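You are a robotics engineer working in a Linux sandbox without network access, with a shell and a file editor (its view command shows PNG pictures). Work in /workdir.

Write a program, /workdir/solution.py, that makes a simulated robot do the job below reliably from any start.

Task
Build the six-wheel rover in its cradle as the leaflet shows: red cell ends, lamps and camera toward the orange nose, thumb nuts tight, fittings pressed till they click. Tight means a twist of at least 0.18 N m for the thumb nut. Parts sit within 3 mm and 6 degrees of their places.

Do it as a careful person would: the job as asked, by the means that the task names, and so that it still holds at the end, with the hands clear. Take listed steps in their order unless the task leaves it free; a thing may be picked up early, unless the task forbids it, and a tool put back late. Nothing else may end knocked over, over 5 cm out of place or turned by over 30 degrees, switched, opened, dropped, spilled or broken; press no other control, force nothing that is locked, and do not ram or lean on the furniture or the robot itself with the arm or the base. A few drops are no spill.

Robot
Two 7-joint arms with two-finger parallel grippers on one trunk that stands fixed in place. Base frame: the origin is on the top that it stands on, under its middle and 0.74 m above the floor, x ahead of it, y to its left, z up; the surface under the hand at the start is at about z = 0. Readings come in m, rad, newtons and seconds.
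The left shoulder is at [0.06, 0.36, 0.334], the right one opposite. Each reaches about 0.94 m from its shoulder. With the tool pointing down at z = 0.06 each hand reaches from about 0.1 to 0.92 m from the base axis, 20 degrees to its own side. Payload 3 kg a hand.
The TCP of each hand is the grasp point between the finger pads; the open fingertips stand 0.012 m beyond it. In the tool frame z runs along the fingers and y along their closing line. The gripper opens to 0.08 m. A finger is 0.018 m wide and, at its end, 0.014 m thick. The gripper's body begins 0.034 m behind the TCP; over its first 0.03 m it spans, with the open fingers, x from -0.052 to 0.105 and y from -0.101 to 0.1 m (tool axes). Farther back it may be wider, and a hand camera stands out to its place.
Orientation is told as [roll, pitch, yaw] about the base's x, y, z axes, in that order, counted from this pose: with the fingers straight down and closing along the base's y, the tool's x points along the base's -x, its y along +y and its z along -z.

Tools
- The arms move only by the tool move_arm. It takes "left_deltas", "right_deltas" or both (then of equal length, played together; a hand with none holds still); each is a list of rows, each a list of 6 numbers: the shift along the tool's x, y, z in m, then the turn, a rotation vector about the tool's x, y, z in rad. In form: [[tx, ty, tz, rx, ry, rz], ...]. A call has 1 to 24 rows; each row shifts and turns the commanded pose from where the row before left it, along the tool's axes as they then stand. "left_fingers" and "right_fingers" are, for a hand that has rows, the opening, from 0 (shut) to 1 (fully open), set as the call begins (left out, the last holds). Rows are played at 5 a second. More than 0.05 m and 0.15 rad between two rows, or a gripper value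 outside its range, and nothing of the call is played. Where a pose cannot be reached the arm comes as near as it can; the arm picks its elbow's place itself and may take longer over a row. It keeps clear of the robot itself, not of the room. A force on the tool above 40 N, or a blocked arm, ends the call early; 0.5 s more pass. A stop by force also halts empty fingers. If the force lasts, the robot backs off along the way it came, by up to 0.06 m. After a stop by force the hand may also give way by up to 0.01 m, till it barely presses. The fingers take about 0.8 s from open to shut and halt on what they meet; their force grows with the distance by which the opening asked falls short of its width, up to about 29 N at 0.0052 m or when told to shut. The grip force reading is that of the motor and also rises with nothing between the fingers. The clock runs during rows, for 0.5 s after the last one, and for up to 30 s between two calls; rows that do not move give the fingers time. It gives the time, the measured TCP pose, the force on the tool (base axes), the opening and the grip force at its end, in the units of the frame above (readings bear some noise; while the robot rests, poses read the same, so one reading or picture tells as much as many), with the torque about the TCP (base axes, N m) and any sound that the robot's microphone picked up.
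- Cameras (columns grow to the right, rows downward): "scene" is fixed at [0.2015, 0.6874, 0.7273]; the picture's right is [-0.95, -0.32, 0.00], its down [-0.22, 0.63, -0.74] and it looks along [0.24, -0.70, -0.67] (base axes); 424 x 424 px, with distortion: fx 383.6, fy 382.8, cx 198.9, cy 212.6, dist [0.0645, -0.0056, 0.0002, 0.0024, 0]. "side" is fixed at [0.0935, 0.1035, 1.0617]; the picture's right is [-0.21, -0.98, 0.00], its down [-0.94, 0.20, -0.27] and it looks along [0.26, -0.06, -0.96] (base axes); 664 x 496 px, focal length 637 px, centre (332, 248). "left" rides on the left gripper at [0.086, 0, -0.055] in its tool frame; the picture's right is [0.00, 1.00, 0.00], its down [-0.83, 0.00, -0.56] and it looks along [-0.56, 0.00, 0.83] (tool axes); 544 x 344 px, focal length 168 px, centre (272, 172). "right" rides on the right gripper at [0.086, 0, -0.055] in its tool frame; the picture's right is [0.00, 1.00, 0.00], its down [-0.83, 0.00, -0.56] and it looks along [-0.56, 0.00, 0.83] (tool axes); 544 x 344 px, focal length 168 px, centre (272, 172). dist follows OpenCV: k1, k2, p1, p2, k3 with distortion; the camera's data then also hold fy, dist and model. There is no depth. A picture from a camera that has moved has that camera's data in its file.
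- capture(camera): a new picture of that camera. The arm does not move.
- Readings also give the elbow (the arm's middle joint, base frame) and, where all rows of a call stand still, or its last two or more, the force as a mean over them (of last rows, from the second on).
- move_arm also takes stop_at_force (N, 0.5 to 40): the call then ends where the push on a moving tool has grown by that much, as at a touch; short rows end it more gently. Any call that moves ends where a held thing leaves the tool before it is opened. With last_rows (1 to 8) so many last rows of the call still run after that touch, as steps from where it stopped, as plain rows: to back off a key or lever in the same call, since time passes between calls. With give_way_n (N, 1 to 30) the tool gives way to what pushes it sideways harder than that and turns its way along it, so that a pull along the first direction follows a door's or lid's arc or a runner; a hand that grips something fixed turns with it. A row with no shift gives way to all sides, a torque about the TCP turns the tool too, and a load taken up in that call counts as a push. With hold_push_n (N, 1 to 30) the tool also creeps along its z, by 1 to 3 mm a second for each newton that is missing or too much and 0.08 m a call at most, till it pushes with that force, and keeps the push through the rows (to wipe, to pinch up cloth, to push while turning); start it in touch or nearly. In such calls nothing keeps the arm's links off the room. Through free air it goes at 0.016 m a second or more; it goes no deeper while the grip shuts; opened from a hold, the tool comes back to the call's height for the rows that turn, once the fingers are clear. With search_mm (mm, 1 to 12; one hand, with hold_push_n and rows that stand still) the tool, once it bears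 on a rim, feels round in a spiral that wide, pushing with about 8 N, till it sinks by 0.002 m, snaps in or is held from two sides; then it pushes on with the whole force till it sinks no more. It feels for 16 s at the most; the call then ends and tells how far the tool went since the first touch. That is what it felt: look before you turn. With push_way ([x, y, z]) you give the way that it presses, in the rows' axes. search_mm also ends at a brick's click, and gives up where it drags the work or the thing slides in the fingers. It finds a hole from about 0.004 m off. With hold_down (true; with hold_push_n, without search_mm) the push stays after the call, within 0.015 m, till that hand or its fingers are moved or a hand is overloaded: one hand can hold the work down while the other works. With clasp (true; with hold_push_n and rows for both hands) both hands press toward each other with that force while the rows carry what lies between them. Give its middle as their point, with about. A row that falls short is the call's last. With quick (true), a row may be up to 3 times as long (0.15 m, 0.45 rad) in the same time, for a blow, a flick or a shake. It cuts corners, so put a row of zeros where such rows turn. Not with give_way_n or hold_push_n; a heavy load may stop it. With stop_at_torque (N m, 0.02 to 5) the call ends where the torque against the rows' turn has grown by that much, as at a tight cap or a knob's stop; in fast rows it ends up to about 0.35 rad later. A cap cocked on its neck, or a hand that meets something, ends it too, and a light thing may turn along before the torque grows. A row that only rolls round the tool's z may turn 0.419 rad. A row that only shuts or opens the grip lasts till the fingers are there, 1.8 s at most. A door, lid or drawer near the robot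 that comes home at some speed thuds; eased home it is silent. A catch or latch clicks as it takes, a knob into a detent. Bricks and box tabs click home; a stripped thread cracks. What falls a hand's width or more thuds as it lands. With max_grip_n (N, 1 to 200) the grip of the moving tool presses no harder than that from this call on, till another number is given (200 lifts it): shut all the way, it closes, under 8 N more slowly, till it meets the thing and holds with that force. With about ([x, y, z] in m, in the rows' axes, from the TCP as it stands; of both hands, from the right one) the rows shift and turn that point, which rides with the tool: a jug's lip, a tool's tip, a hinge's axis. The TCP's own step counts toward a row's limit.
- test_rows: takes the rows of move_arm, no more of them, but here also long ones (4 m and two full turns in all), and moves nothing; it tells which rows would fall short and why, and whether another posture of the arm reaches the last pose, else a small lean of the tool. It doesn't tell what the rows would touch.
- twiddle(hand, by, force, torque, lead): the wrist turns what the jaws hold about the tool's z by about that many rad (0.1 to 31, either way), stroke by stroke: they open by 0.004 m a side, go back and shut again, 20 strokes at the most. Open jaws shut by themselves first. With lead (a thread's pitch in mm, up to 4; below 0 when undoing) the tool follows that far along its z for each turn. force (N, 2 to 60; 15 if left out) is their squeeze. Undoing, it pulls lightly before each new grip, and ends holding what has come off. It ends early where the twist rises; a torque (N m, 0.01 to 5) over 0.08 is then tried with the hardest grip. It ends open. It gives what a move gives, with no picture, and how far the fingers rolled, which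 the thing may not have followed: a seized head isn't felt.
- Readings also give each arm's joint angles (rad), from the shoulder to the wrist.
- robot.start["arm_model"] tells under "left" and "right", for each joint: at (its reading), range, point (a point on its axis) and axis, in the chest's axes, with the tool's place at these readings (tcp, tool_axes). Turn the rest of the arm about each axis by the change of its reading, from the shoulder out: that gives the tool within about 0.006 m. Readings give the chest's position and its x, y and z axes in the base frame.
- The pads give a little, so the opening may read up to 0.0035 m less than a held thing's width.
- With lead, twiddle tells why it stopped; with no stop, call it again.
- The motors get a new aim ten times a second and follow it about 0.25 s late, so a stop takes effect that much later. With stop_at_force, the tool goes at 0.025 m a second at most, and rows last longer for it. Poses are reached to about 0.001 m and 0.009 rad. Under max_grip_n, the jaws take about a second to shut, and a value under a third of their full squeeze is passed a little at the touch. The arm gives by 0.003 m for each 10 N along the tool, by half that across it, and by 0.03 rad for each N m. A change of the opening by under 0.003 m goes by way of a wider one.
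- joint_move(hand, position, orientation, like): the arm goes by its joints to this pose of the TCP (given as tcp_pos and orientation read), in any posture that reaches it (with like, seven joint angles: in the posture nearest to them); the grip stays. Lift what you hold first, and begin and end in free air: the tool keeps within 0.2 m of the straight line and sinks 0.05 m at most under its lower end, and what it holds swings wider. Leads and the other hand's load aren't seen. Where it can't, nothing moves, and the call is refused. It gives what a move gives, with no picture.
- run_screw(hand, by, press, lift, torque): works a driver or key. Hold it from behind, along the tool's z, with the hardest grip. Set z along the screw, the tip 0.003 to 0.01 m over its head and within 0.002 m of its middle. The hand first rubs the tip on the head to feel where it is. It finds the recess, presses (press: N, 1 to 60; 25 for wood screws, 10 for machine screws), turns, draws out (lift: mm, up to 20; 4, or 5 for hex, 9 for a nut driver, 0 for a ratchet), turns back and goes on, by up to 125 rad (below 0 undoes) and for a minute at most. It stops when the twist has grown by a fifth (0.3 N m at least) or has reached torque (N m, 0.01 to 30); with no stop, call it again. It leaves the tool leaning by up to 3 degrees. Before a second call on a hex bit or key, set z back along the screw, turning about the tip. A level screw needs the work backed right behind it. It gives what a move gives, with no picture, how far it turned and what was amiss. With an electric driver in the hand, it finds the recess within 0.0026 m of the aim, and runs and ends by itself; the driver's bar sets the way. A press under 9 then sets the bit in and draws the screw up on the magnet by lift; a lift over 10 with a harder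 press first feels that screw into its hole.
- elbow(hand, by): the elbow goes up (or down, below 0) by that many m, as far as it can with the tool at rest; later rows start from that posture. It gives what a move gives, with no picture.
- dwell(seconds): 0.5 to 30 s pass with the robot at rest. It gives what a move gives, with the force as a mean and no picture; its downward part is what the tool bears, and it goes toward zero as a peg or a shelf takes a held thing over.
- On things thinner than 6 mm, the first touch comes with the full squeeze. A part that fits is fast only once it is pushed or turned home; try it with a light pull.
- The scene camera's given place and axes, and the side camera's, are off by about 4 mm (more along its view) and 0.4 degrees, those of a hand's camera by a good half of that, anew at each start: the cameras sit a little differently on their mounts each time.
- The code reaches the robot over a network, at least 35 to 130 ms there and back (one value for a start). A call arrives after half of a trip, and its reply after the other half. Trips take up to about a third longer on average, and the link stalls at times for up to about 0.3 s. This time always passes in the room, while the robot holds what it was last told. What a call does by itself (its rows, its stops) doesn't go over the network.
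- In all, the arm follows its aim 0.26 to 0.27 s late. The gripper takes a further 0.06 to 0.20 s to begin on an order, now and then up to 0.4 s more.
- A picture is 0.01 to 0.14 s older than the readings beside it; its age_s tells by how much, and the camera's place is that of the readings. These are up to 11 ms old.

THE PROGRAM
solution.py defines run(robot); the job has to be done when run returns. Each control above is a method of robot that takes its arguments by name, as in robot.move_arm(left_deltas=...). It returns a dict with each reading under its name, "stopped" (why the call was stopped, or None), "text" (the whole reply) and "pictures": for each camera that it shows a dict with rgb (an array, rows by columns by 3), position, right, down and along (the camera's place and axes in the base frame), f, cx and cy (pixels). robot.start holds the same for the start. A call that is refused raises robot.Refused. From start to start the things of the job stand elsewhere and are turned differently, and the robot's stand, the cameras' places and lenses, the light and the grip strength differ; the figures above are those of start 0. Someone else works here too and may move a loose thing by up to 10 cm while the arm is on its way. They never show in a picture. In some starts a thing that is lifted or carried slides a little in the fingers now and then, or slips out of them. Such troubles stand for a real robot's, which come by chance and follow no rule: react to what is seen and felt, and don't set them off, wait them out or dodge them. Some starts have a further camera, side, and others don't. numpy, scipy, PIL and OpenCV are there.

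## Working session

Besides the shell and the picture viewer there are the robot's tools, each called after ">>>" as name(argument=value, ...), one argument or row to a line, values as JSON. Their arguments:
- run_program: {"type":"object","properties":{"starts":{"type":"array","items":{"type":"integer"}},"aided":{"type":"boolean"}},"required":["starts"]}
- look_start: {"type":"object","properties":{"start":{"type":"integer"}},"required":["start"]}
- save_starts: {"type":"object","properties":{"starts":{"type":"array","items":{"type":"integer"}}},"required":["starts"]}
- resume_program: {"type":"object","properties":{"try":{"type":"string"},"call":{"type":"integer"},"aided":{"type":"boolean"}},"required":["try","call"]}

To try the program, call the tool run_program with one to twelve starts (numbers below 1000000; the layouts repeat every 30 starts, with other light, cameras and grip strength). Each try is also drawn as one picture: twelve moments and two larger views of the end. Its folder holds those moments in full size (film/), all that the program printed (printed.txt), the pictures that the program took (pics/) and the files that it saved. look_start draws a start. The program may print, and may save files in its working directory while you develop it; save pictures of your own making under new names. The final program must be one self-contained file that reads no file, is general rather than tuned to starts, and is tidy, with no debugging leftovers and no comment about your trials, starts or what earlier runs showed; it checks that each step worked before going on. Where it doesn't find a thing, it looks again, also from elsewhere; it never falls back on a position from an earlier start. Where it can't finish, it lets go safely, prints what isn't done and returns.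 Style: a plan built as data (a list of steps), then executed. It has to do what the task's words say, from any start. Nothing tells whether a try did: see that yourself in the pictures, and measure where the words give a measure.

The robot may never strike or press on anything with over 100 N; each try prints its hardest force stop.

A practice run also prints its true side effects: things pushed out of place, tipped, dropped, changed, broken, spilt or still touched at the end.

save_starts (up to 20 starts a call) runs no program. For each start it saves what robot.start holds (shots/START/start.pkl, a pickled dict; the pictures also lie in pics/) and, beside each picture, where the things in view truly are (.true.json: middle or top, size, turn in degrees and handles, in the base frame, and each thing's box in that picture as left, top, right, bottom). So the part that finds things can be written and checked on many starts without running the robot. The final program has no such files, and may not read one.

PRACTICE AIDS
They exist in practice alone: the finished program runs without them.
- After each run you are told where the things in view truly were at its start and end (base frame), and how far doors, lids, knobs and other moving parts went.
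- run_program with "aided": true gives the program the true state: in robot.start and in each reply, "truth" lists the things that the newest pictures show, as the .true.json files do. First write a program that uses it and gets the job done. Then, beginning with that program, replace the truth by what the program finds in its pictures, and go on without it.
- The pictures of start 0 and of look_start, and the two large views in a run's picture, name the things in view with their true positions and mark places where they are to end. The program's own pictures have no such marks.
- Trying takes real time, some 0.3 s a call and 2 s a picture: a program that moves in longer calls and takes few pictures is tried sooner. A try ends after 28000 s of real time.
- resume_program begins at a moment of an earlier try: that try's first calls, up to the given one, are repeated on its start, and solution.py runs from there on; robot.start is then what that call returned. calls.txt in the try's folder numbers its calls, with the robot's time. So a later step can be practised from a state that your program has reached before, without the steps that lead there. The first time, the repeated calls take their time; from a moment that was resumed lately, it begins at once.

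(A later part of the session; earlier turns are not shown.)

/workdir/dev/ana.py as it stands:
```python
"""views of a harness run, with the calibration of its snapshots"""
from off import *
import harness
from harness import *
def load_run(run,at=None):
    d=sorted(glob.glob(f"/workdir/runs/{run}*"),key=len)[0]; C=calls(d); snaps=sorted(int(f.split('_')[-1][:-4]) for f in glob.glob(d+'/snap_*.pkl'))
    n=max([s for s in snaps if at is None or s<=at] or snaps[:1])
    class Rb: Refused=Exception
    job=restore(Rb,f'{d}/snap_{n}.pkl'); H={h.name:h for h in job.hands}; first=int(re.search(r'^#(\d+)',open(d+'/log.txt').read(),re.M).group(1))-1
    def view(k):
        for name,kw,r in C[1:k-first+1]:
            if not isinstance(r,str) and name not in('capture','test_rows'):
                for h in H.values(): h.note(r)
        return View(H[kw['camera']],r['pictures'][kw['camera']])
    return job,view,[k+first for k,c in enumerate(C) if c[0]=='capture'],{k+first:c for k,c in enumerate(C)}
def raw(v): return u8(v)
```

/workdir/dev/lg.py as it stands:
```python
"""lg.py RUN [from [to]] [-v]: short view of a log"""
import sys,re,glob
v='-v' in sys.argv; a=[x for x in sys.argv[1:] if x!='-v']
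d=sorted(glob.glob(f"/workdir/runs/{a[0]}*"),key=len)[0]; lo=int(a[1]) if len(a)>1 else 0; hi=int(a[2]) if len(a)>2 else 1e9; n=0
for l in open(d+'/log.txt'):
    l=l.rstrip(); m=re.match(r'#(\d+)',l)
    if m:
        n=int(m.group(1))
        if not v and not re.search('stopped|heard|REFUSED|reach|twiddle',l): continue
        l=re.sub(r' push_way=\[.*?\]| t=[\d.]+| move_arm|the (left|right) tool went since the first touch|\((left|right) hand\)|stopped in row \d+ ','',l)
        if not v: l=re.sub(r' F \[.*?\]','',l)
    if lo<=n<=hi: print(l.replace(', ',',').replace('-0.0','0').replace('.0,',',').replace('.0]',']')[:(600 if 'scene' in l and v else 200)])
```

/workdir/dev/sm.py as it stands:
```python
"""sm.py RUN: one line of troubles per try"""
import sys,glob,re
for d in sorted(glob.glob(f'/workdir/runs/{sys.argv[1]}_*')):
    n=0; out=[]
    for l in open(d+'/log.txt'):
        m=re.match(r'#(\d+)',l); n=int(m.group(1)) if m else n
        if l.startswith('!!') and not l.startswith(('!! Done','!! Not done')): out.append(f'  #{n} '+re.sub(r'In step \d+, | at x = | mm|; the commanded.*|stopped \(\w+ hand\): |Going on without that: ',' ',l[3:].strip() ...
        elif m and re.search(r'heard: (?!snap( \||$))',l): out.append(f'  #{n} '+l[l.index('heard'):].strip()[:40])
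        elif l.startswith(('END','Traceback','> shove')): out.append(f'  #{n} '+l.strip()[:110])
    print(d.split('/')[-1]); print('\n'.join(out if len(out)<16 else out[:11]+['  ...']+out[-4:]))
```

```bash
cd /workdir && python dev/sm.py 040 | cut -c1-170; cat v/plans_a.txt | cut -c1-260 | tail -50
```

```text
040_start21
  #103  cell -40 : the left hand was stopped ( the arm was blocked (hand on something outside) 
  #114  cell -40 : the left hand was stopped ( the force on the tool passed its limit at 40 N (the readings are from after the stop) 
  #121 > shove cell left c=3.15 tilt 33 w=0.0 g=[-58, -20, -5] at [-245, 294, 18] up [ 0.01 -0.12 -0.99] [-9, 22, 0]
  #136 > shove cell left c=2.03 tilt 33 w=0.0 g=[-25, -27, 22] at [-257, 255, 0] up [-0.   -0.1   0.99] [-22, -9, 0]
  #140  cell -40 : the left hand was stopped ( the arm was blocked (hand on something outside) 
  #145 > shove cell left c=2.47 tilt 33 w=0.0 g=[-26, -37, 10] at [-256, 258, 1] up [-0.01 -0.36  0.93] [-22, -9, 0]
  #148  cell -40 : the left hand was stopped ( the arm was blocked (hand on something outside) 
  #155  cell -40 : the left hand was stopped ( the arm was blocked (hand on something outside) 
  #162 > shove cell left c=3.98 tilt 47 w=0.0 g=[-59, 21, 24] at [-245, 296, 0] up [ 0.01 -0.1   1.  ] [-9, 22, 0]
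  #189  cell -40 : the thumb nut is not where it was.
  #196 > shove cell left c=4.23 tilt 33 w=0.0 g=[-28, -34, 20] at [-256, 257, 0] up [ 0.   -0.12  0.99] [-22, -9, 0]
  ...
  #295  cell -40 : the left hand was stopped ( the arm was blocked (hand on something outside) 
  #300 > shove cell left c=8.39 tilt 33 w=0.0 g=[-56, -30, 21] at [-262, 240, 0] up [-0.01 -0.07  1.  ] [-34, -34, 0]
  #755  solar panel 0 : the fingers did not get down to the solar panel.
  #883 END done 19 troubles 14 t=1791 cpu 185 mem 409
040_start25
  #347  lamp bar 128 : the right hand did not arrive (right hand out of reach, approached as far as the arm can: row 1 (row 1: the arm wo
  #506  solar panel 0 : the solar panel is no longer where it was.
  #513  solar panel 0 : the solar panel is not where it was.
  #634 END done 19 troubles 3 t=1393 cpu 92 mem 377
040_start26
  #199  blue wheel -70 : the blue wheel does not go in.
  #277  blue wheel 0 : the left hand did not arrive (stopped in row 2 (left hand): the held thing left the tool 
  #511  bumper -128 : the bumper is not where it was.
  #529  bumper -128 : the right hand did not arrive (stopped in row 2 (right hand): the force on the tool changed by as much as was asked
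  #537  bumper -128 : something is in the way where the bumper was to be put down.
  #703  thumb nut 96 : the thumb nut is not where it was.
  #734  thumb nut 96 : the left hand did not arrive (left hand out of reach, approached as far as the arm can: row 1 (row 1: the arm woul
  #737  thumb nut 96 : the left hand did not arrive (left hand out of reach, approached as far as the arm can: row 1 (row 1: the arm woul
  #740  thumb nut 96 : the left hand did not arrive (left hand out of reach, approached as far as the arm can: row 1 (row 1: the arm woul
  #743  thumb nut 96 : the left hand did not arrive (stopped in row 1 (left hand): the arm was blocked (arm near the robot's body) 
  #746  thumb nut 96 : the left hand did not arrive (left hand out of reach, approached as far as the arm can: row 1 (row 1: the arm woul
  ...
  #790  the left hand did not arrive (left hand out of reach, approached as far as the arm can: row 1 (row 1: the arm would meet the robo
  #842 > shove thumb nut right c=0.23 tilt 17 w=0.0 g=[-95, 2, 22] at [-262, 10, 10] up [ 0.01 -0.01  1.  ] [72, 0, 0
  #855  thumb nut -96 : the thumb nut is not where it was.
  #1041 END done 19 troubles 33 t=2128 cpu 204 mem 420
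040_start27
  #539  the right hand did not arrive (stopped in row 1 (right hand): the force on the tool changed by as much as was asked 
  #541  the right hand did not arrive (right hand out of reach, approached as far as the arm can: row 1 (row 1: joint 4, 7 at its end (1 
  #543  the right hand did not arrive (right hand out of reach, approached as far as the arm can: row 1 (row 1: joint 4, 7 at its end (1 
  #543  thumb nut 96 : no camera gets to look there.
  #545 heard: pop
  #545  the right hand did not arrive (right hand out of reach, approached as far as the arm can: row 1 (row 1: joint 4, 7 at its end (1 
  #561 heard: pop
  #576  the right hand was stopped ( the force on the tool passed its limit at 40 N (the readings are from after the stop) 
  #578  the right hand did not arrive (stopped in row 3 (right hand): the force on the tool passed its limit at 41 N (the readings are fr
  #598 heard: thud | stopped (right hand): the 
  #598  the right hand was stopped ( the held thing left the tool 
  ...
  #2746  cell 40 : no cell is to be seen.
  #2811  cell 40 : no cell is to be seen.
  #2811 Giving up: step 2, cell 40  does not succeed.
  #2812 END done 11 troubles 34 t=5307 cpu 1361 mem 385 Giving up: step 2, cell at x = 40 mm does not succeed.
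040_start28
  #85  cell 40 : the left hand was stopped: stopped in row 1 (left hand): the held thing left the tool 
  #179  blue wheel 70 : the left hand was stopped ( the held thing left the tool 
  #312  yellow wheel 70 : the right hand did not arrive (stopped in row 4 (right hand): the held thing left the tool 
  #761 END done 19 troubles 3 t=1629 cpu 98 mem 356
040_start29
  #65  cell 40 : the left hand did not arrive (stopped in row 1 (left hand): the held thing left the tool 
  #755 END done 19 troubles 1 t=1490 cpu 101 mem 398
3 0000000100001000000 17s
 4 lamp bar 21s SHOVE lamp bar l [563, -202]->[575, -222] c=0.9 t17 [ l [575, -222] c=0.4 t10 w=56 s182] fit 0.1 t10
4 0200010011000000000 61s
 5 cell 33s SHOVE cell r [375, 270]->[390, 242] c=0.8 t17 [ r [390, 242] c=0.5 t4 w=18 s145] fit 0.1 t0
5 1100000000000000000 62s
6 0000010000001000000 14s
 7 blue wheel 3s [ l [141, -235] c=5.2 t46 w=18 s23]  put [143, -65] t50 [ l [143, -65] c=2.8 t20 w=18 s36]  put [140, -74] t25 [ l [140, -74] c=0.9 t25 w=18 s28] fit 0.6 t20
7 0100200111000000000 16s
 8 yellow wheel 11s SHOVE yellow wheel r [230, 393]->[249, 418] c=1.9 t33 [ r [249, 418] c=1.1 t8 w=18 s8] fit 0.4 t0
8 0002201200001000000 29s
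 9 cell 27s [yellow wheel r [313, 398] c=0.6 t1 w=18 s22]  put [161, 155] t0 [mast l [500, -130] c=0.2 t1 w=11 s182] SHOVE cell l [198, 393]->[211, 360] c=14.6 t47  put [485, -142] t0 [yellow wheel r [222, 271] c=1.0 t13 w=57 s20]  put [149, 17] t10 [ r [211, 
9 0400001010000000000 37s
 10 blue wheel 2s [ r [148, -38] c=5.4 t47 w=18 s95]  put [134, -63] t50 [ l [134, -63] c=2.8 t20 w=18 s25]  put [188, -51] t25 [ r [188, -51] c=0.9 t25 w=18 s66] fit 0.5 t20
 10 thumb nut 7s SHOVE thumb nut r [358, 364]->[356, 292] c=0.8 t33 [ r [356, 292] c=0.3 t0 w=24 s92] fit 0.0 t0
10 0200200210001000000 21s
 11 yellow wheel 11s SHOVE yellow wheel r [257, 376]->[242, 363] c=1.1 t17 [ r [242, 363] c=0.5 t9 w=34 s23] fit 0.2 t10
 11 thumb nut 4s SHOVE thumb nut r [350, 399]->[350, 327] c=0.6 t33 [ r [350, 327] c=0.3 t1 w=24 s73] fit 0.0 t0
11 0000010110001000000 25s
12 1101000100000000000 17s
13 0000000200001000000 11s
 14 camera 8s SHOVE camera l [566, -182]->[576, -204] c=0.2 t17 [ l [576, -204] c=0.0 t0 w=42 s182] fit 0.1 t0
14 0001000000000000001 17s
 15 yellow wheel 6s SHOVE yellow wheel l [222, 400]->[222, 414] c=7.2 t47 [ r [222, 414] c=3.8 t52 w=34 s28]  put [131, 152] t40 [ r [131, 152] c=0.1 t0 w=34 s33] fit 0.0 t0
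15 0100000200000000000 16s
16 0100000000001000000 11s
17 0000201000000000000 11s
 18 thumb nut 16s SHOVE thumb nut l [461, 400]->[461, 328] c=7.5 t33 [ l [461, 328] c=7.2 t39 w=24 s147] TIP put [416, 314] t19 [ r [416, 314] c=3.9 t20 w=24 s95] TIP put [191, 137] t49 [ r [191, 137] c=0.0 t0 w=24 s48] fit 0.0 t0
18 1100000010003000000 25s
 19 bumper 8s SHOVE bumper r [260, 361]->[258, 366] c=2.0 t17 [ r [258, 366] c=1.8 t29 w=56 s6] fit 0.5 t30
19 0000000010001000000 18s
 20 yellow wheel 24s [mast l [449, -80] c=0.2 t0 w=11 s182] SHOVE yellow wheel l [171, 424]->[196, 475] c=23.6 t47  put [390, -104] t0 [mast l [390, -104] c=0.0 t0 w=11 s182] SHOVE yellow wheel l [196, 475]->[218, 467] c=3.3 t47  put [390, -104] t0 [ l [218, 4
 20 canister 12s [ r [138, 38] c=3.2 t15 w=25 s14]  put [135, 139] t0 [ r [135, 139] c=2.8 t0 w=25 s26]  put [135, 139] t0 [ r [135, 139] c=2.8 t0 w=25 s26]  put [135, 139] t0 [ r [135, 139] c=2.8 t0 w=25 s26]  put [135, 139] t0 [ r [135, 139] c=2.8 t0 w=25 s2
20 0100001200001900000 47s
 21 lamp bar 1s [ r [403, -160] c=4.7 t1 w=56 s116]  put [440, -181] t0 [ l [440, -181] c=3.8 t20 w=56 s182] TIP put [443, -184] t49 [ l [443, -184] c=0.0 t0 w=56 s182] fit 0.1 t0
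21 0110010002001000001 13s
 22 canister 0s TROUBLE missing FAILED
22 0100000010000900000 9s
 23 cell 5s SHOVE cell l [415, 59]->[415, 131] c=2.3 t0 [ l [415, 131] c=2.2 t12 w=64 s149]  put [164, 15] t5 [ l [164, 15] c=0.5 t10 w=18 s42] fit 0.1 t10
23 0200000010000000000 15s
24 0010200100001000000 15s
25 0100000200000000000 12s
 26 bumper 0s TROUBLE missing FAILED
26 0100110190011000000 16s
 27 cell 4s [yellow wheel r [321, 241] c=0.6 t8 w=18 s93]  put [138, 140] t0 [yellow wheel l [467, 196] c=0.6 t9 w=18 s123]  put [135, -145] t0 [ l [424, 275] c=2.7 t32 w=64 s139]  put [540, 212] t5 [ l [540, 212] c=0.2 t0 w=18 s167] fit 0.0 t0
 27 blue wheel 0s [deck l [432, -110] c=0.1 t0 w=59 s182] TROUBLE there is nowhere to put the deck down FAILED
27 2390210010000000000 18s
28 1100100010000000000 13s
 29 yellow wheel 2s [lamp bar l [161, -277] c=3.2 t46 w=18 s11] TIP put [132, -127] t39 [ l [318, 112] c=1.0 t32 w=18 s74] fit 0.6 t20
 29 bumper 23s SHOVE bumper l [-93, 71]->[-120, 4] c=6.2 t17 [ r [-120, 4] c=5.9 t47 w=16 s37]  put [123, 89] t10 [ r [123, 89] c=3.6 t20 w=56 s28] TIP put [96, 140] t49 [ r [96, 140] c=0.3 t20 w=56 s24] fit 0.2 t20
29 0010010231001100000 40s
```

```bash
cd /workdir && python dev/lg.py 040_start27 512 600 -v | grep -v "route via" | cut -c1-215 | head -130
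```

```text
#512 left=2 -> [223.4,169.8,94.7] F [1,0.4,0.5] op 77.6 head pan,tilt: [-0.232,1.084]
#513 pic 151 left
  guess thumb nut [-282,-98,17] up [0.01 0.   1.  ] m 0.80 s 0.95 lead 30
> take thumb nut right c=0.91 tilt 0 w=24.4 g=[0,0,20] at [-282,-98,11] up [ 0. -0.  1.]
#514 right=1 f=0.53 -> [240.5,-359.8,563.8] F [-0.2,0.5,1.2] op 42.4 head pan,tilt: [-0.232,1.084]
#515 left=2 -> [223.7,169.9,116.5] F [0.2,-0.8,0.6] op 77.6 head pan,tilt: [-0.232,1.084]
#516 joint_move  -> [240.1,359.8,564] F [0,-0.2,-0.7] op 77.6 head pan,tilt: [-0.232,1.084]
#517 joint_move  -> [421.8,-81.7,406.1] F [-0.4,0.7,0.2] op 42.4 head pan,tilt: [-0.232,1.084]
#518 joint_move  -> [201,182.2,90] F [0.3,0.3,0.5] op 42.4 head pan,tilt: [-0.232,1.084]
#519 right=1 -> [200.3,182.3,76.3] F [-0.2,0.9,0.1] op 42.4 head pan,tilt: [-0.232,1.084]
#520 pic 152 right
  fit take sup 1.00 [-0.2,1.3,0,0,0,0]
#521 right=2 stop_at_force=5.0 -> [201.9,181.5,31] F [0.3,0.1,-0.4] op 42.4 head pan,tilt: [-0.232,1.084]
#522 right=1 f=0.0 -> [201.8,181.3,30.5] F [-0.1,0,-0.6] op 23.9 head pan,tilt: [-0.232,1.084]
#523 right=1 stop_at_force=16.0 -> [201.6,182,55.7] F [0.5,0.1,1.2] op 23.9 head pan,tilt: [-0.232,1.084]
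#524 pic 153 right
  fit fitted sup 0.96 [-0.4,0.1,-0.1,-0.1,-0.3,0]
  fit fitted sup 0.46 [-0.1,0,-0.6,0,1.9,0]
  fit fitted sup 0.98 [0.3,0.1,2.1,-0.1,0.8,0]
  fit fitted sup 0.99 [0.1,0.1,-0.7,-0.1,0.5,0]
  fit fitted sup 0.31 [0.1,0,0.6,0,0.6,0]
  fit fitted sup 0.34 [0.4,0,2.5,0.1,-0.1,0]
  fit fitted sup 0.30 [0,0,0.2,0.1,0.8,0]
  fit fitted sup 0.30 [-0.4,0,-2.2,0.1,-0.1,0]
  fit fitted sup 0.29 [0,0,0,0,0,0]
  fit fitted sup 0.27 [0.1,0,0.4,0,-0.1,0]
  fit fitted sup 0.98 [0.2,0.1,-0.9,-0.1,-6.6,0]
  fit fitted sup 0.48 [-0.2,0,-0.8,0,0.3,0]
  fit fitted sup 0.94 [-0.1,0.1,-0.3,-0.1,6.9,0]
  fit fitted sup 0.63 [-0.1,0,0.4,0,8.7,0]
> offer right c=0.73 tilt 0 w=24.4 g=[0,0,20] at [96,0,67] up [0. 0. 1.]
#525 right=1 stop_at_force=8.0 -> [201.8,181.6,97.7] F [0,0.1,-0.5] op 23.9 head pan,tilt: [-0.232,1.084]
#526 joint_move  -> [387.2,-49.3,204.4] F [0,0.2,0] op 23.9 head pan,tilt: [-0.232,1.084]
#527 joint_move REFUSED it found no way there; nothing moved
#528 right=18 -> [299.9,-195.1,129.9] F [0.3,-0.3,-0.2] op 23.9 head pan,tilt: [-0.232,1.084]
#529 pic 154 right
  fit fitted sup 0.95 [-0.5,0,-0.1,-0.1,-0.2,0]
  fit fitted sup 0.25 [0,0,-0.5,0,0.1,0]
  fit fitted sup 0.99 [0.2,0.1,2.1,-0.1,0.9,0]
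  fit fitted sup 0.99 [-0.1,0.1,-0.6,-0.1,0.4,0]
  fit fitted sup 0.31 [0.1,0,0.7,0,-0.1,0]
  fit fitted sup 0.39 [0.3,0,2.3,-0.1,0,0]
  fit fitted sup 0.48 [0,0,0.1,-0.1,0.4,0]
  fit fitted sup 0.38 [0.1,0,0,0,-1,0]
  fit fitted sup 0.32 [-0.1,0,-0.2,0,0.1,0]
  fit fitted sup 0.35 [0,0,0.5,0,0,0]
  fit fitted sup 0.97 [0.1,0.1,-0.9,-0.1,-6.5,0]
  fit fitted sup 0.39 [-0.1,0,-0.8,0,-0.6,0]
  fit fitted sup 0.95 [-0.3,0.1,-0.3,-0.1,7.2,0]
  fit fitted sup 0.66 [-0.4,0,0.3,0,11.1,0]
  fit measure_rover sup 0.91 [0.3,-0.3,0,0,0,0.2]
#530 right=1 stop_at_force=8.0 -> [300.5,-195.2,105.3] F [0.9,-0.2,-0.6] op 23.9 head pan,tilt: [-0.232,1.084]
#531 pic 155 right
  fit fitted sup 0.93 [-0.5,0,-0.1,0,-0.2,0]
  fit fitted sup 0.23 [-0.1,0,-0.6,0,0.1,0]
  fit fitted sup 0.96 [0.2,0,2.1,-0.1,1,0]
  fit fitted sup 0.98 [-0.1,0,-0.6,-0.1,0.6,0]
  fit fitted sup 0.29 [0.1,0,0.7,0,0.1,0]
  fit fitted sup 0.37 [0.1,0,0.6,0,-1,0]
  fit fitted sup 0.42 [0,0,0.1,-0.1,2.7,0]
  fit fitted sup 0.39 [-0.1,0,-0.6,0,-0.8,0]
  fit fitted sup 0.31 [-0.1,0,-0.5,0,0,0]
  fit fitted sup 0.27 [0,0,0.1,0,0.4,0]
  fit fitted sup 0.96 [0,0,-1,-0.1,-6.2,0]
  fit fitted sup 0.33 [-0.1,0,-0.6,0,4,0]
  fit fitted sup 0.94 [-0.3,0,-0.2,-0.1,7,0]
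  fit fitted sup 0.55 [0.1,0,0.7,0,3.5,0]
  fit measure_rover sup 0.82 [0.1,-0.1,0,0,0,0]
> insert from [ 0.1  0.4 18.1]
#532 right=10 stop_at_force=7.0 -> [300.3,-195.1,93.3] F [0.8,-0.1,0.7] op 23.9 head pan,tilt: [-0.232,1.084] | : force
  rel [0.  0.2 6.1] F [0.1 0.8 0.7] T [05 02  0.01]
#533 twiddle by=31 force=30 torque=0.25 lead=1.25 -> [302.2,-194.5,91] F [-0.7,0.4,0.5] op 37.2 head pan,tilt: [-0.232,1.084] | fingers rolled: 7.697 | strokes: 9
#534 twiddle by=31 force=30 torque=0.25 lead=1.25 -> [301.4,-195.5,88.4] F [-2.8,-2.3,0.3] op 24.2 head pan,tilt: [-0.232,1.084] | fingers rolled: 3.857 | strokes: 7 | stopped: the arm has no room for
#535 twiddle by=31 force=30 torque=0.25 lead=1.25 -> [301.2,-194.1,86] F [-2.9,-2,-0.4] op 23.8 head pan,tilt: [-0.232,1.084] | fingers rolled: 3.857 | strokes: 7 | stopped: the arm has no room for th
#536 twiddle by=31 force=30 torque=0.25 lead=1.25 -> [301.3,-195,83.3] F [-0.6,-2.8,0.4] op 24.1 head pan,tilt: [-0.232,1.084] | fingers rolled: 3.857 | strokes: 7 | stopped: the arm has no room for t
#537 right=2 stop_at_force=8.0 -> [301.4,-194.3,87.1] F [-3.1,-4.2,-0.9] op 23.8 right hand out of reach,approached as far as the arm can: row 1 (row 1: joint 4,7 at its end (1 is at the shoulder); sh
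  tight False [-0.8  1.3 -0.1]
== #537 step 7,thumb nut at x = 96 mm cpu 85
#538 right=1 stop_at_force=8.0 -> [302.2,-194.2,88.3] F [-3.1,-4.3,3.7] op 24.1 right hand out of reach,approached as far as the arm can: row 1 (row 1: joint 4,7 at its end (1 is at the shoulder); sho
#539 right=1 stop_at_force=8.0 -> [302.2,-194.1,88.3] F [-1.6,-6.6,7.2] op 24.1 head pan,tilt: [-0.232,1.084]
!! Going on without that: the right hand did not arrive (stopped in row 1 (right hand): the force on the tool changed by as much as was asked; the commanded pose now lies on the row's line,as far alon
#540 right=1 stop_at_force=8.0 -> [302.3,-192.7,94.7] F [0,3.1,-5.4] op 24.1 right hand out of reach,approached as far as the arm can: row 1 (row 1: joint 4,7 at its end (1 is at the shoulder); short 
#541 right=1 stop_at_force=8.0 -> [303.1,-194.3,88.8] F [-0.1,-1.7,0.8] op 24.1 head pan,tilt: [-0.232,1.084] | : force
!! Going on without that: the right hand did not arrive (right hand out of reach,approached as far as the arm can: row 1 (row 1: joint 4,7 at its end (1 is at the shoulder); short by 0.011 m and 0.0 r
#542 right=1 stop_at_force=8.0 -> [304.2,-193.2,96.8] F [0.5,1.6,-6.6] op 24.1 right hand out of reach,approached as far as the arm can: row 1 (row 1: joint 4,7 at its end (1 is at the shoulder); shor
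#543 right=1 stop_at_force=8.0 -> [304.2,-194,90.5] F [0.5,-1.8,-5.5] op 24.1 head pan,tilt: [-0.232,1.084]
!! Going on without that: the right hand did not arrive (right hand out of reach,approached as far as the arm can: row 1 (row 1: joint 4,7 at its end (1 is at the shoulder); short by 0.011 m and 0.0 r
!! In step 7,thumb nut at x = 96 mm: no camera gets to look there.
== #543 step 7,thumb nut at x = 96 mm cpu 87
#544 right=1 stop_at_force=8.0 -> [305.2,-192.5,98.4] F [0.2,1.4,-6.2] op 24.1 right hand out of reach,approached as far as the arm can: row 1 (row 1: joint 4,7 at its end (1 is at the shoulder); shor
#545 right=1 stop_at_force=8.0 -> [304.8,-194.6,92.1] F [-0.6,-2.5,1.1] op 24.1 head pan,tilt: [-0.232,1.084] | heard: pop
!! Going on without that: the right hand did not arrive (right hand out of reach,approached as far as the arm can: row 1 (row 1: joint 4,7 at its end (1 is at the shoulder); short by 0.01 m and 0.0 ra
#546 right=1 stop_at_force=8.0 -> [305.7,-193.4,109.4] F [0.1,1.7,-5.8] op 24.1 head pan,tilt: [-0.232,1.084]
#547 joint_move  -> [240.2,-360,563.8] F [1.3,-0.1,-8.5] op 23.8 head pan,tilt: [-0.232,1.084]
#548 joint_move  -> [437.5,98.4,443.3] F [-0.1,0,0.3] op 77.6 head pan,tilt: [-0.232,1.084]
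#549 joint_move  -> [274,-211.3,144.7] F [-0.4,0,0.1] op 77.6 head pan,tilt: [-0.232,1.084]
#550 pic 156 left
#551 joint_move  -> [300.2,-193,150.9] F [0.3,-1.3,-0.7] op 77.6 head pan,tilt: [-0.232,1.084]
#552 pic 157 left
  fit measure_rover sup 0.25 [0.3,2.8,0,0,0,-0.3]
  fit seat sup 0.18 [-0.1,-1.2,0.7,0.7,0,0]
  fit seat sup 0.14 [-0.2,0.1,-0.1,-0.1,-0.1,0]
  fit seat sup 0.13 [0.2,1,-0.9,-0.6,0.1,0]
  height inf
#553 joint_move  -> [274.9,-180,145.7] F [-0.2,-0.8,0.3] op 77.6 head pan,tilt: [-0.232,1.084]
#554 pic 158 left
  lose thumb nut [96,1,70] review
#555 joint_move  -> [272.7,-145.2,186.6] F [-0.1,1,0.5] op 77.6 head pan,tilt: [-0.232,1.084]
#556 pic 159 left
#557 joint_move  -> [362.5,-160,181.3] F [0.3,0.1,-0.7] op 77.6 head pan,tilt: [-0.232,1.084]
#558 pic 160 left
  scene + [] missing ['thumb nut']
#559 joint_move  -> [338,-255.9,179.2] F [0.4,-0.4,0.1] op 77.6 the left forearm leant on something,up to 10 N | head pan,tilt: [-0.232,1.084]
#560 pic 161 left
  scene + [] missing ['thumb nut']
#561 joint_move  -> [301.4,-73.1,147.5] F [-0.7,-0.1,0.2] op 77.6 the left forearm leant on something,up to 14 N | head pan,tilt: [-0.232,1.084] | heard: pop
#562 pic 162 left
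  lose mast [180,149,55] review
  scene + [('mast',[-85,-50,101])] missing ['thumb nut']
#563 left=2 -> [301.1,-73.7,180.2] F [-0.6,0.5,0.3] op 77.6 head pan,tilt: [-0.232,1.084]
#564 joint_move  -> [176,-29.7,185.7] F [0.1,0.4,-0.4] op 77.6 head pan,tilt: [-0.232,1.084]
#565 pic 163 left
#566 joint_move  -> [186.9,34.5,168.3] F [0.2,0.5,0.3] op 77.6 head pan,tilt: [-0.232,1.084]
#567 joint_move  -> [209.7,103.9,142.9] F [0,0.5,-0.1] op 77.6 head pan,tilt: [-0.232,1.084]
#568 pic 164 left
#569 joint_move  -> [400.1,104.8,142.2] F [-0.1,-0.4,-0.2] op 77.6 head pan,tilt: [-0.232,1.084]
#570 pic 165 left
#571 joint_move  -> [554.6,196.5,185.8] F [-0.3,0.8,-0.1] op 77.6 head pan,tilt: [-0.232,1.084]
#572 pic 166 left
#573 joint_move  -> [464.2,11.3,185.6] F [-0.2,0.3,0.2] op 77.6 head pan,tilt: [-0.232,1.084]
```

```bash
cd /workdir && cat > dev/u3.py <<'E'
from ana import *
job,view,pics,C=load_run('040_start27',537)
h=job.hands[1]
print(h.arm.low,h.arm.high)
for k in range(525,540):
    n,kw,r=C[k]
    if isinstance(r,str): print(k,n,'REF',np.round(kw['like'],2)); continue
    if n=='capture': continue
    print(k,n,np.round(r['right_joint angles'],2),np.round(r['right_orientation'],2), np.round(kw.get('like',[]),2))
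print(C[533][2]['text'][-400:]); print(C[534][2]['text'][-600:])
E
python dev/u3.py; grep -c "head pan" runs/040_*/log.txt; grep -l "leant" runs/0[3-4]*/log.txt | head -20; grep -h -o "the [a-z]* [a-z ]* leant on something, up to [0-9]* N" runs/03[5-8]*/log.txt runs/040*/log.txt | sort | uniq -c | sort -rn | head
```

```text
[-2.86 -1.73 -2.86  0.1  -2.86 -0.58 -3.65] [2.86 1.73 2.86 3.04 2.86 3.12 2.08]
525 move_arm [ 1.28  0.41  0.03  2.18 -0.02  0.55  1.3 ] [-0.    0.    0.03] []
526 joint_move [ 1.35 -0.12 -0.55  2.58 -0.54  0.64 -0.8 ] [-0.18  0.2   2.01] [ 1.42 -0.13 -0.62  2.58 -0.56  0.64 -0.79]
527 joint_move REF [ 1.55 -0.67 -1.27  2.98 -1.1   0.73 -2.87]
528 move_arm [ 1.42 -0.52 -1.1   3.   -0.91  0.58 -2.99] [-0.    0.01 -2.1 ] []
530 move_arm [ 1.52 -0.35 -1.21  3.   -0.9   0.42 -3.01] [-0.    0.01 -2.08] []
532 move_arm [ 1.6  -0.26 -1.26  3.   -0.87  0.31 -3.01] [ 0.    0.01 -2.08] []
533 twiddle [ 1.25 -0.14 -0.79  3.03 -0.42  0.24  2.08] [-0.01  0.   -1.2 ] []
534 twiddle [ 1.25 -0.13 -0.78  3.03 -0.39  0.22  2.09] [-0.01  0.   -1.24] []
535 twiddle [ 1.23 -0.11 -0.74  3.04 -0.32  0.21  2.09] [-0.01  0.   -1.28] []
536 twiddle [ 1.09 -0.08 -0.56  3.04 -0.25  0.2   2.09] [-0.01 -0.01 -1.32] []
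537 move_arm [ 0.98 -0.1  -0.45  3.04 -0.23  0.21  2.08] [-0.01 -0.01 -1.32] []
538 move_arm [ 0.98 -0.1  -0.45  3.04 -0.23  0.21  2.08] [-0.01 -0.   -1.32] []
539 move_arm [ 0.98 -0.1  -0.45  3.04 -0.23  0.22  2.08] [-0.01 -0.01 -1.32] []
5]
right_mean force: [-0.76, -0.45, 0.43]
right_wrist_torque: [0.01, 0.02, 0.03]
right_opening: 0.0372
right_gripper_force: 0.0
right_joint angles: [1.248, -0.14, -0.787, 3.03, -0.422, 0.239, 2.08]
right_elbow: [0.1204, -0.3671, 0.6546]
chest position: [0.0, -0.0, 0.334]
chest axes: [[1.0, 0.0, 0.0], [0.0, 1.0, 0.0], [0.0, 0.0, 1.0]]
head pan, tilt: [-0.232, 1.084]
fingers rolled: 7.697
strokes: 9
1, 0.0, 2.299, 0.002, 1.902, -0.003]
left_elbow: [-0.185, 0.3595, 0.5502]
right_tcp_pos: [0.3014, -0.1955, 0.0884]
right_orientation: [-0.008, 0.003, -1.236]
right_ft_force: [-2.8, -2.3, 0.3]
right_wrist_torque: [0.03, -0.04, 0.03]
right_opening: 0.0242
right_gripper_force: 28.8
right_joint angles: [1.248, -0.127, -0.782, 3.033, -0.394, 0.225, 2.091]
right_elbow: [0.1192, -0.3623, 0.6561]
chest position: [0.0, -0.0, 0.334]
chest axes: [[1.0, 0.0, 0.0], [0.0, 1.0, 0.0], [0.0, 0.0, 1.0]]
head pan, tilt: [-0.232, 1.084]
fingers rolled: 3.857
strokes: 7
stopped: the arm has no room for the strokes
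runs/040_start21/log.txt:0
runs/040_start25/log.txt:0
runs/040_start26/log.txt:0
runs/040_start27/log.txt:1649
runs/040_start28/log.txt:0
runs/040_start29/log.txt:0
runs/037_start1/log.txt
runs/040_start21/log.txt
runs/040_start27/log.txt
      1 the right forearm leant on something, up to 8 N
      1 the right forearm leant on something, up to 25 N
      1 the left wrist leant on something, up to 64 N
      1 the left wrist leant on something, up to 47 N
      1 the left wrist leant on something, up to 39 N
      1 the left wrist leant on something, up to 36 N
      1 the left wrist leant on something, up to 34 N
      1 the left wrist leant on something, up to 31 N
      1 the left wrist leant on something, up to 30 N
      1 the left wrist leant on something, up to 29 N
```

```bash
cd /workdir && python dev/lg.py 040_start21 92 165 -v | grep -v "  fit " | cut -c1-190 | head -80
```

```text
#92 left=5 hold_push_n=20.0 search_mm=4 -> [349.6,15.1,56.9] F [-0.3,2.2,1.4] op 16.7 : [0.0003,0,0051] | heard: snap | : it sank and bears again,or is held from two sides; the commanded pos
  rel [ 0.8  0.2 -0.9] F [-2.2 -0.3  1.4] T [ 0.02  0.02 07]
#93 left=1 f=0.45 -> [349.6,15.1,56.8] F [-0.6,-0.7,-0.4] op 36.0
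#94 left=2 stop_at_force=8.0 -> [349.1,11.9,100.9] F [-0.3,-0.3,0.4] op 36.0
#95 pic 32 left
  height 0.0
!! Done: step 2,cell at x = 40 mm.
== #95 step 2,cell at x = -40 mm cpu 40
  route via 1
#96 joint_move  -> [509.4,285.9,172.3] F [-0.1,-0.2,-0.8] op 36.0
#97 joint_move  -> [611.4,390.7,111.9] F [0.6,0.6,-0.3] op 36.0
#98 pic 33 left
  route via 1
#99 joint_move  -> [498.2,376,127] F [-0.5,-0.6,0.5] op 36.0
#100 joint_move  -> [568.8,261.3,146.9] F [0.1,0.5,0] op 36.0
#101 pic 34 left
  guess cell [-238,262,9] up [01 -0.23  0.97] m 0.97 s 0.84 lead 607
> take cell left c=3.11 tilt 21 w=18.0 g=[23,0,17] at [-238,261,0] up [01  0.03  1.  ]
#102 left=1 f=0.45 -> [568.7,261.6,146.8] F [-1,-0.1,-0.3] op 36.0
#103 joint_move  -> [627.3,355.1,219.6] F [0.5,0.3,-0.5] op 36.0 the left wrist leant on something,up to 36 N | hardest press of base,trunk or arm so far: 34 N | stopped : the arm was blocke
!! In step 2,cell at x = -40 mm: the left hand was stopped (stopped (left hand): the arm was blocked (hand on something outside); the commanded pose is now the measured one).
== #103 step 2,cell at x = -40 mm cpu 43
  route via 1
#104 joint_move  -> [537.2,343.9,199.3] F [-0.1,0,-0.3] op 36.0 hardest press of base,trunk or arm so far: 34 N
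#105 joint_move  -> [561.5,257.8,143] F [0.1,0.2,0] op 36.0 hardest press of base,trunk or arm so far: 34 N
#106 pic 35 left
  route via 1
#107 joint_move  -> [500.2,344,133.7] F [-0.3,-0.2,-0.2] op 36.0 hardest press of base,trunk or arm so far: 34 N
#108 joint_move  -> [611.8,330.4,115.9] F [-0.6,0.5,-0.7] op 36.0 hardest press of base,trunk or arm so far: 34 N
#109 left=2 -> [611.2,329.1,96.7] F [0.5,0.5,-0.3] op 36.0 hardest press of base,trunk or arm so far: 34 N
#110 pic 36 left
  guess cell [-238,261,9] up [-0.   -1.    0.08] m 0.96 s 0.89 lead 999
> take cell left c=5.64 tilt 21 w=18.0 g=[23,0,17] at [-238,261,0] up [-0.    0.08  1.  ]
#111 left=1 f=0.362 -> [611.1,329.6,96.6] F [-0.2,0.5,0.4] op 28.9 hardest press of base,trunk or arm so far: 34 N
#112 left=1 -> [612.2,328.5,117.1] F [0.1,-0.1,-0.4] op 28.9 hardest press of base,trunk or arm so far: 34 N
  route via 1
#113 joint_move  -> [612.4,438.7,197.5] F [0.6,0.2,-0.1] op 28.9 hardest press of base,trunk or arm so far: 34 N
#114 joint_move  -> [623.3,384.9,225.8] F [-0.3,0.3,0.1] op 28.9 the left wrist leant on something,up to 64 N | hardest press of base,trunk or arm so far: 60 N | stopped : the force on the t
!! In step 2,cell at x = -40 mm: the left hand was stopped (stopped (left hand): the force on the tool passed its limit at 40 N (the readings are from after the stop); the commanded pose is 
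== #114 step 2,cell at x = -40 mm cpu 44
  route via 1
#115 joint_move  -> [608,502.4,178.4] F [0.2,0.2,-0.1] op 28.9 the left wrist leant on something,up to 34 N | hardest press of base,trunk or arm so far: 60 N
#116 joint_move  -> [553.3,286.3,143.3] F [0.4,0.4,0.2] op 28.9 hardest press of base,trunk or arm so far: 60 N
#117 pic 37 left
  route via 1
#118 joint_move  -> [581.2,376.7,127.1] F [1,0.6,-1.3] op 28.9 hardest press of base,trunk or arm so far: 60 N
#119 joint_move  -> [612,329.7,116.4] F [0.5,1.1,0] op 28.9 hardest press of base,trunk or arm so far: 60 N
#120 left=2 -> [611.8,329.1,94.9] F [-0.7,-0.5,0.3] op 28.9 hardest press of base,trunk or arm so far: 60 N
#121 pic 38 left
  guess cell [-237,261,9] up [ 0.01 -0.12 -0.99] m 0.96 s 0.89 lead 999
> shove cell left c=3.15 tilt 33 w=0.0 g=[-58,-20,-5] at [-245,294,18] up [ 0.01 -0.12 -0.99] [-9,22,0]
#122 left=1 f=0.0 -> [611.7,328.9,95.1] F [0,0.9,0] op 0.2 hardest press of base,trunk or arm so far: 60 N
#123 left=2 -> [612,329.7,116.4] F [0.6,-0.2,0.6] op 0.2 hardest press of base,trunk or arm so far: 60 N
#124 joint_move  -> [584.4,285.1,106.3] F [0.1,-0.2,0.1] op 0.2 hardest press of base,trunk or arm so far: 60 N
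#125 left=2 stop_at_force=8.0 -> [581.8,283.9,52.9] F [-0.2,0.2,0.5] op 0.2 hardest press of base,trunk or arm so far: 60 N
#126 left=2 stop_at_force=5.0 -> [585.4,284.3,30.2] F [-0.2,-0.3,0.6] op 0.2 hardest press of base,trunk or arm so far: 60 N | : force
#127 left=1 -> [584.5,284.2,30.2] F [-0.4,0,0.4] op 0.2 hardest press of base,trunk or arm so far: 60 N
#128 left=1 stop_at_force=16.0 -> [584.1,283.6,61.1] F [-0.2,-0.6,0.3] op 0.2 hardest press of base,trunk or arm so far: 60 N
== #128 step 2,cell at x = -40 mm cpu 51
#129 left=3 -> [585.1,285.2,115.6] F [-0.5,-0.2,0.6] op 0.2 hardest press of base,trunk or arm so far: 60 N
  route via 1
#130 joint_move  -> [575.7,343.6,192.6] F [0.4,0,-0.1] op 0.2 hardest press of base,trunk or arm so far: 60 N
#131 joint_move  -> [553.8,286,143.8] F [0,-1.2,-0.5] op 0.2 hardest press of base,trunk or arm so far: 60 N
#132 pic 39 left
  route via 1
#133 joint_move  -> [581.3,375.5,128.4] F [0.4,-0.2,-0.1] op 0.2 hardest press of base,trunk or arm so far: 60 N
#134 joint_move  -> [612.3,329.5,116] F [-0.2,0.1,0] op 0.2 hardest press of base,trunk or arm so far: 60 N
#135 left=1 -> [611.9,329.7,96.9] F [0,-0.2,0.5] op 0.2 hardest press of base,trunk or arm so far: 60 N
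#136 pic 40 left
  guess cell [-238,263,9] up [-0.   -0.1   0.99] m 0.92 s 0.79 lead 999
> shove cell left c=2.03 tilt 33 w=0.0 g=[-25,-27,22] at [-257,255,0] up [-0.   -0.1   0.99] [-22,-9,0]
#137 left=1 f=0.0 -> [611.9,329.6,97] F [-0.7,-0.2,-0.9] op 0.2 hardest press of base,trunk or arm so far: 60 N
#138 left=1 -> [612.6,329.4,116.4] F [0,0,-0.1] op 0.2 hardest press of base,trunk or arm so far: 60 N
  route via 1
#139 joint_move  -> [546.8,436.9,187.5] F [0.8,-0.1,-0.2] op 0.2 hardest press of base,trunk or arm so far: 60 N
#140 joint_move  -> [598.3,368.8,212.9] F [0.5,0.2,-0.9] op 0.2 the left wrist leant on something,up to 39 N | hardest press of base,trunk or arm so far: 60 N | stopped : the arm was blocked
!! In step 2,cell at x = -40 mm: the left hand was stopped (stopped (left hand): the arm was blocked (hand on something outside); the commanded pose is now the measured one).
== #140 step 2,cell at x = -40 mm cpu 58
#141 left=6 -> [614,389.6,111.9] F [-0.6,0.1,-0.1] op 0.2 hardest press of base,trunk or arm so far: 60 N
#142 pic 41 left
```

```bash
cd /workdir && python dev/lg.py 040_start28 700 761 -v | grep -v "  fit fitted\|route via\|joint_move" | cut -c1-230 | head -70
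```

```text
#700 right=5 hold_push_n=20.0 -> [378.3,-1.1,126.6] F [-3.6,1.9,19.3] op 12.0
  rel [-10.4   0.8  -2.3] F [-1.9 -3.6 19.3] T [-0.18 08  0.01]
#701 right=1 f=0.368 -> [378,-1.1,126.6] F [-1,0.9,0.4] op 29.6
#702 right=2 stop_at_force=8.0 -> [377.4,-6.4,164] F [0,-0.3,-0.2] op 29.6
== #702 step 9,mast at x = 62 mm cpu 94
#703 right=3 -> [377.9,17.1,218.5] F [-0.8,-0.8,-0.3] op 29.6
#704 pic 203 right
#706 pic 204 right
  fit measure_rover sup 0.74 [0.9,0.6,0,0,0,-0.2]
  fit seat sup 0.58 [-0.2,-0.1,-0.4,0.3,0.7,-1.7]
  fit seat sup 0.52 [0,-0.2,-0.9,-0.1,0.7,-1.6]
  fit seat sup 0.49 [-0.9,0.6,1.2,-1,0.4,0.7]
  height -0.4
> take mast right c=0.00 tilt 0 w=11.4 g=[0,0,60] at [62,28,67] up [0. 0. 1.]
#707 right=1 f=0.368 -> [396.2,10.6,217.4] F [0.2,0.3,0.1] op 29.6
#709 right=1 stop_at_force=8.0 -> [376.5,-12.3,172] F [-0.6,0,-0.1] op 29.6
#710 pic 205 right
  fit take sup 0.64 [0.1,0.3,0,0,0,-0.2]
#711 right=2 stop_at_force=5.0 -> [378.1,-13,129.2] F [0.8,0,-0.1] op 29.6
#712 right=1 f=0.0 -> [378,-13.1,128.7] F [0.5,-0.8,0.8] op 11.6
> insert from [ 0.   0.  -0.4]
#713 right=2 stop_at_force=7.0 -> [378.2,-12.9,128.8] F [-0.1,0.3,1.2] op 11.6 : force
  rel [-0.2  0.2 -0.3] F [-0.3 -0.1  1.2] T [06  0.03  0.02]
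#714 right=5 hold_push_n=20.0 -> [378.8,-12.2,124] F [-3.1,-2.2,13.7] op 11.6
  rel [-0.9  0.8 -5.1] F [ 2.2 -3.1 13.7] T [-0.18  0.1   0.02]
#715 right=1 f=0.368 -> [378.5,-12.4,124] F [0.3,-0.2,0.9] op 29.7
#716 right=2 stop_at_force=8.0 -> [378.4,-12.3,163.2] F [0.3,-0.3,-0.5] op 29.7
#717 pic 206 right
  fit seat sup 0.58 [-0.6,-0.2,-0.2,0,-0.6,-0.2]
  height -0.2
!! Done: step 9,mast at x = 62 mm.
== #717 step 10,camera at x = 0 mm cpu 95
#718 right=2 -> [378.9,-12.3,186.9] F [0.6,-0.6,0] op 29.7
#720 pic 207 right
#722 pic 208 right
  guess camera [412,134,11] up [0.   0.01 1.  ] m 1.00 s 0.83 lead 115
> take camera right c=0.39 tilt 1 w=23.8 g=[0,0,21] at [413,134,0] up [0.   0.01 1.  ]
#723 right=1 f=0.522 -> [490.9,-361.2,101.3] F [0.7,-0.9,-1.3] op 41.5
#725 right=2 -> [484.9,-362.6,65.5] F [0.8,0.1,0] op 41.5
#726 pic 209 right
  fit take sup 0.86 [-0.8,0.2,0,0,0,-0.2]
#727 right=2 stop_at_force=5.0 -> [484.8,-359.5,21.2] F [0.3,-0.2,-0.3] op 41.5
#728 right=1 f=0.0 -> [484.7,-359.6,21.2] F [-0.2,0.8,-0.3] op 23.4
#729 right=1 stop_at_force=16.0 -> [484.9,-359.9,47] F [0.5,0.2,-0.4] op 23.4
#730 pic 210 right
> offer right c=0.14 tilt 0 w=23.8 g=[0,-2,21] at [62,28,148] up [0. 0. 1.]
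#731 right=2 stop_at_force=8.0 -> [485.5,-358.4,99.2] F [-0.1,-0.2,0.2] op 23.4
#733 pic 211 right
  fit measure_rover sup 0.53 [0.6,0.3,0,0,0,0]
#734 right=1 stop_at_force=8.0 -> [376.5,-12.7,181.3] F [0.1,-0.8,-0.3] op 23.4
#735 pic 212 right
  fit measure_rover sup 0.51 [0.4,-0.1,0,0,0,0]
> insert from [-0.1  0.4 11.9]
#736 right=7 stop_at_force=7.0 -> [375.5,-12,170.3] F [-0.9,0.8,0.6] op 23.4 : force
  rel [-0.8 -0.6  0.9] F [-0.8 -0.9  0.6] T [-0.    0.   06]
#737 right=5 hold_push_n=20.0 -> [376.4,-11,169.9] F [-1.2,-3.5,19.5] op 23.4
  rel [-1.8  0.3  0.5] F [ 3.5 -1.2 19.5] T [-0.   02  0.03]
#738 right=1 f=0.522 -> [376.4,-11.1,170.2] F [0,-0.2,-0.1] op 41.5
#739 right=2 stop_at_force=8.0 -> [375.7,-10.2,206.7] F [0.2,-0.4,-0.6] op 41.5
== #739 step 10,camera at x = 0 mm cpu 97
#740 right=3 -> [351.8,-12.6,246.5] F [0.4,0.3,-0.9] op 41.5
#741 pic 213 right
#743 pic 214 right
  fit measure_rover sup 0.59 [-0.3,0.1,0,0,0,0]
  fit seat sup 0.82 [-0.3,0.3,-0.3,0,3.5,1.3]
  fit seat sup 0.85 [-0.2,0.4,-3.6,0.1,4,1.3]
  fit seat sup 0.69 [-0.1,0.5,-0.5,-1.1,3.7,0.8]
  height 1.0
> take camera right c=0.00 tilt 0 w=41.8 g=[0,0,18] at [63,28,149] up [0. 0. 1.]
#744 right=1 f=0.747 -> [377.6,-16.1,250] F [-0.1,0.3,0.4] op 59.4
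```

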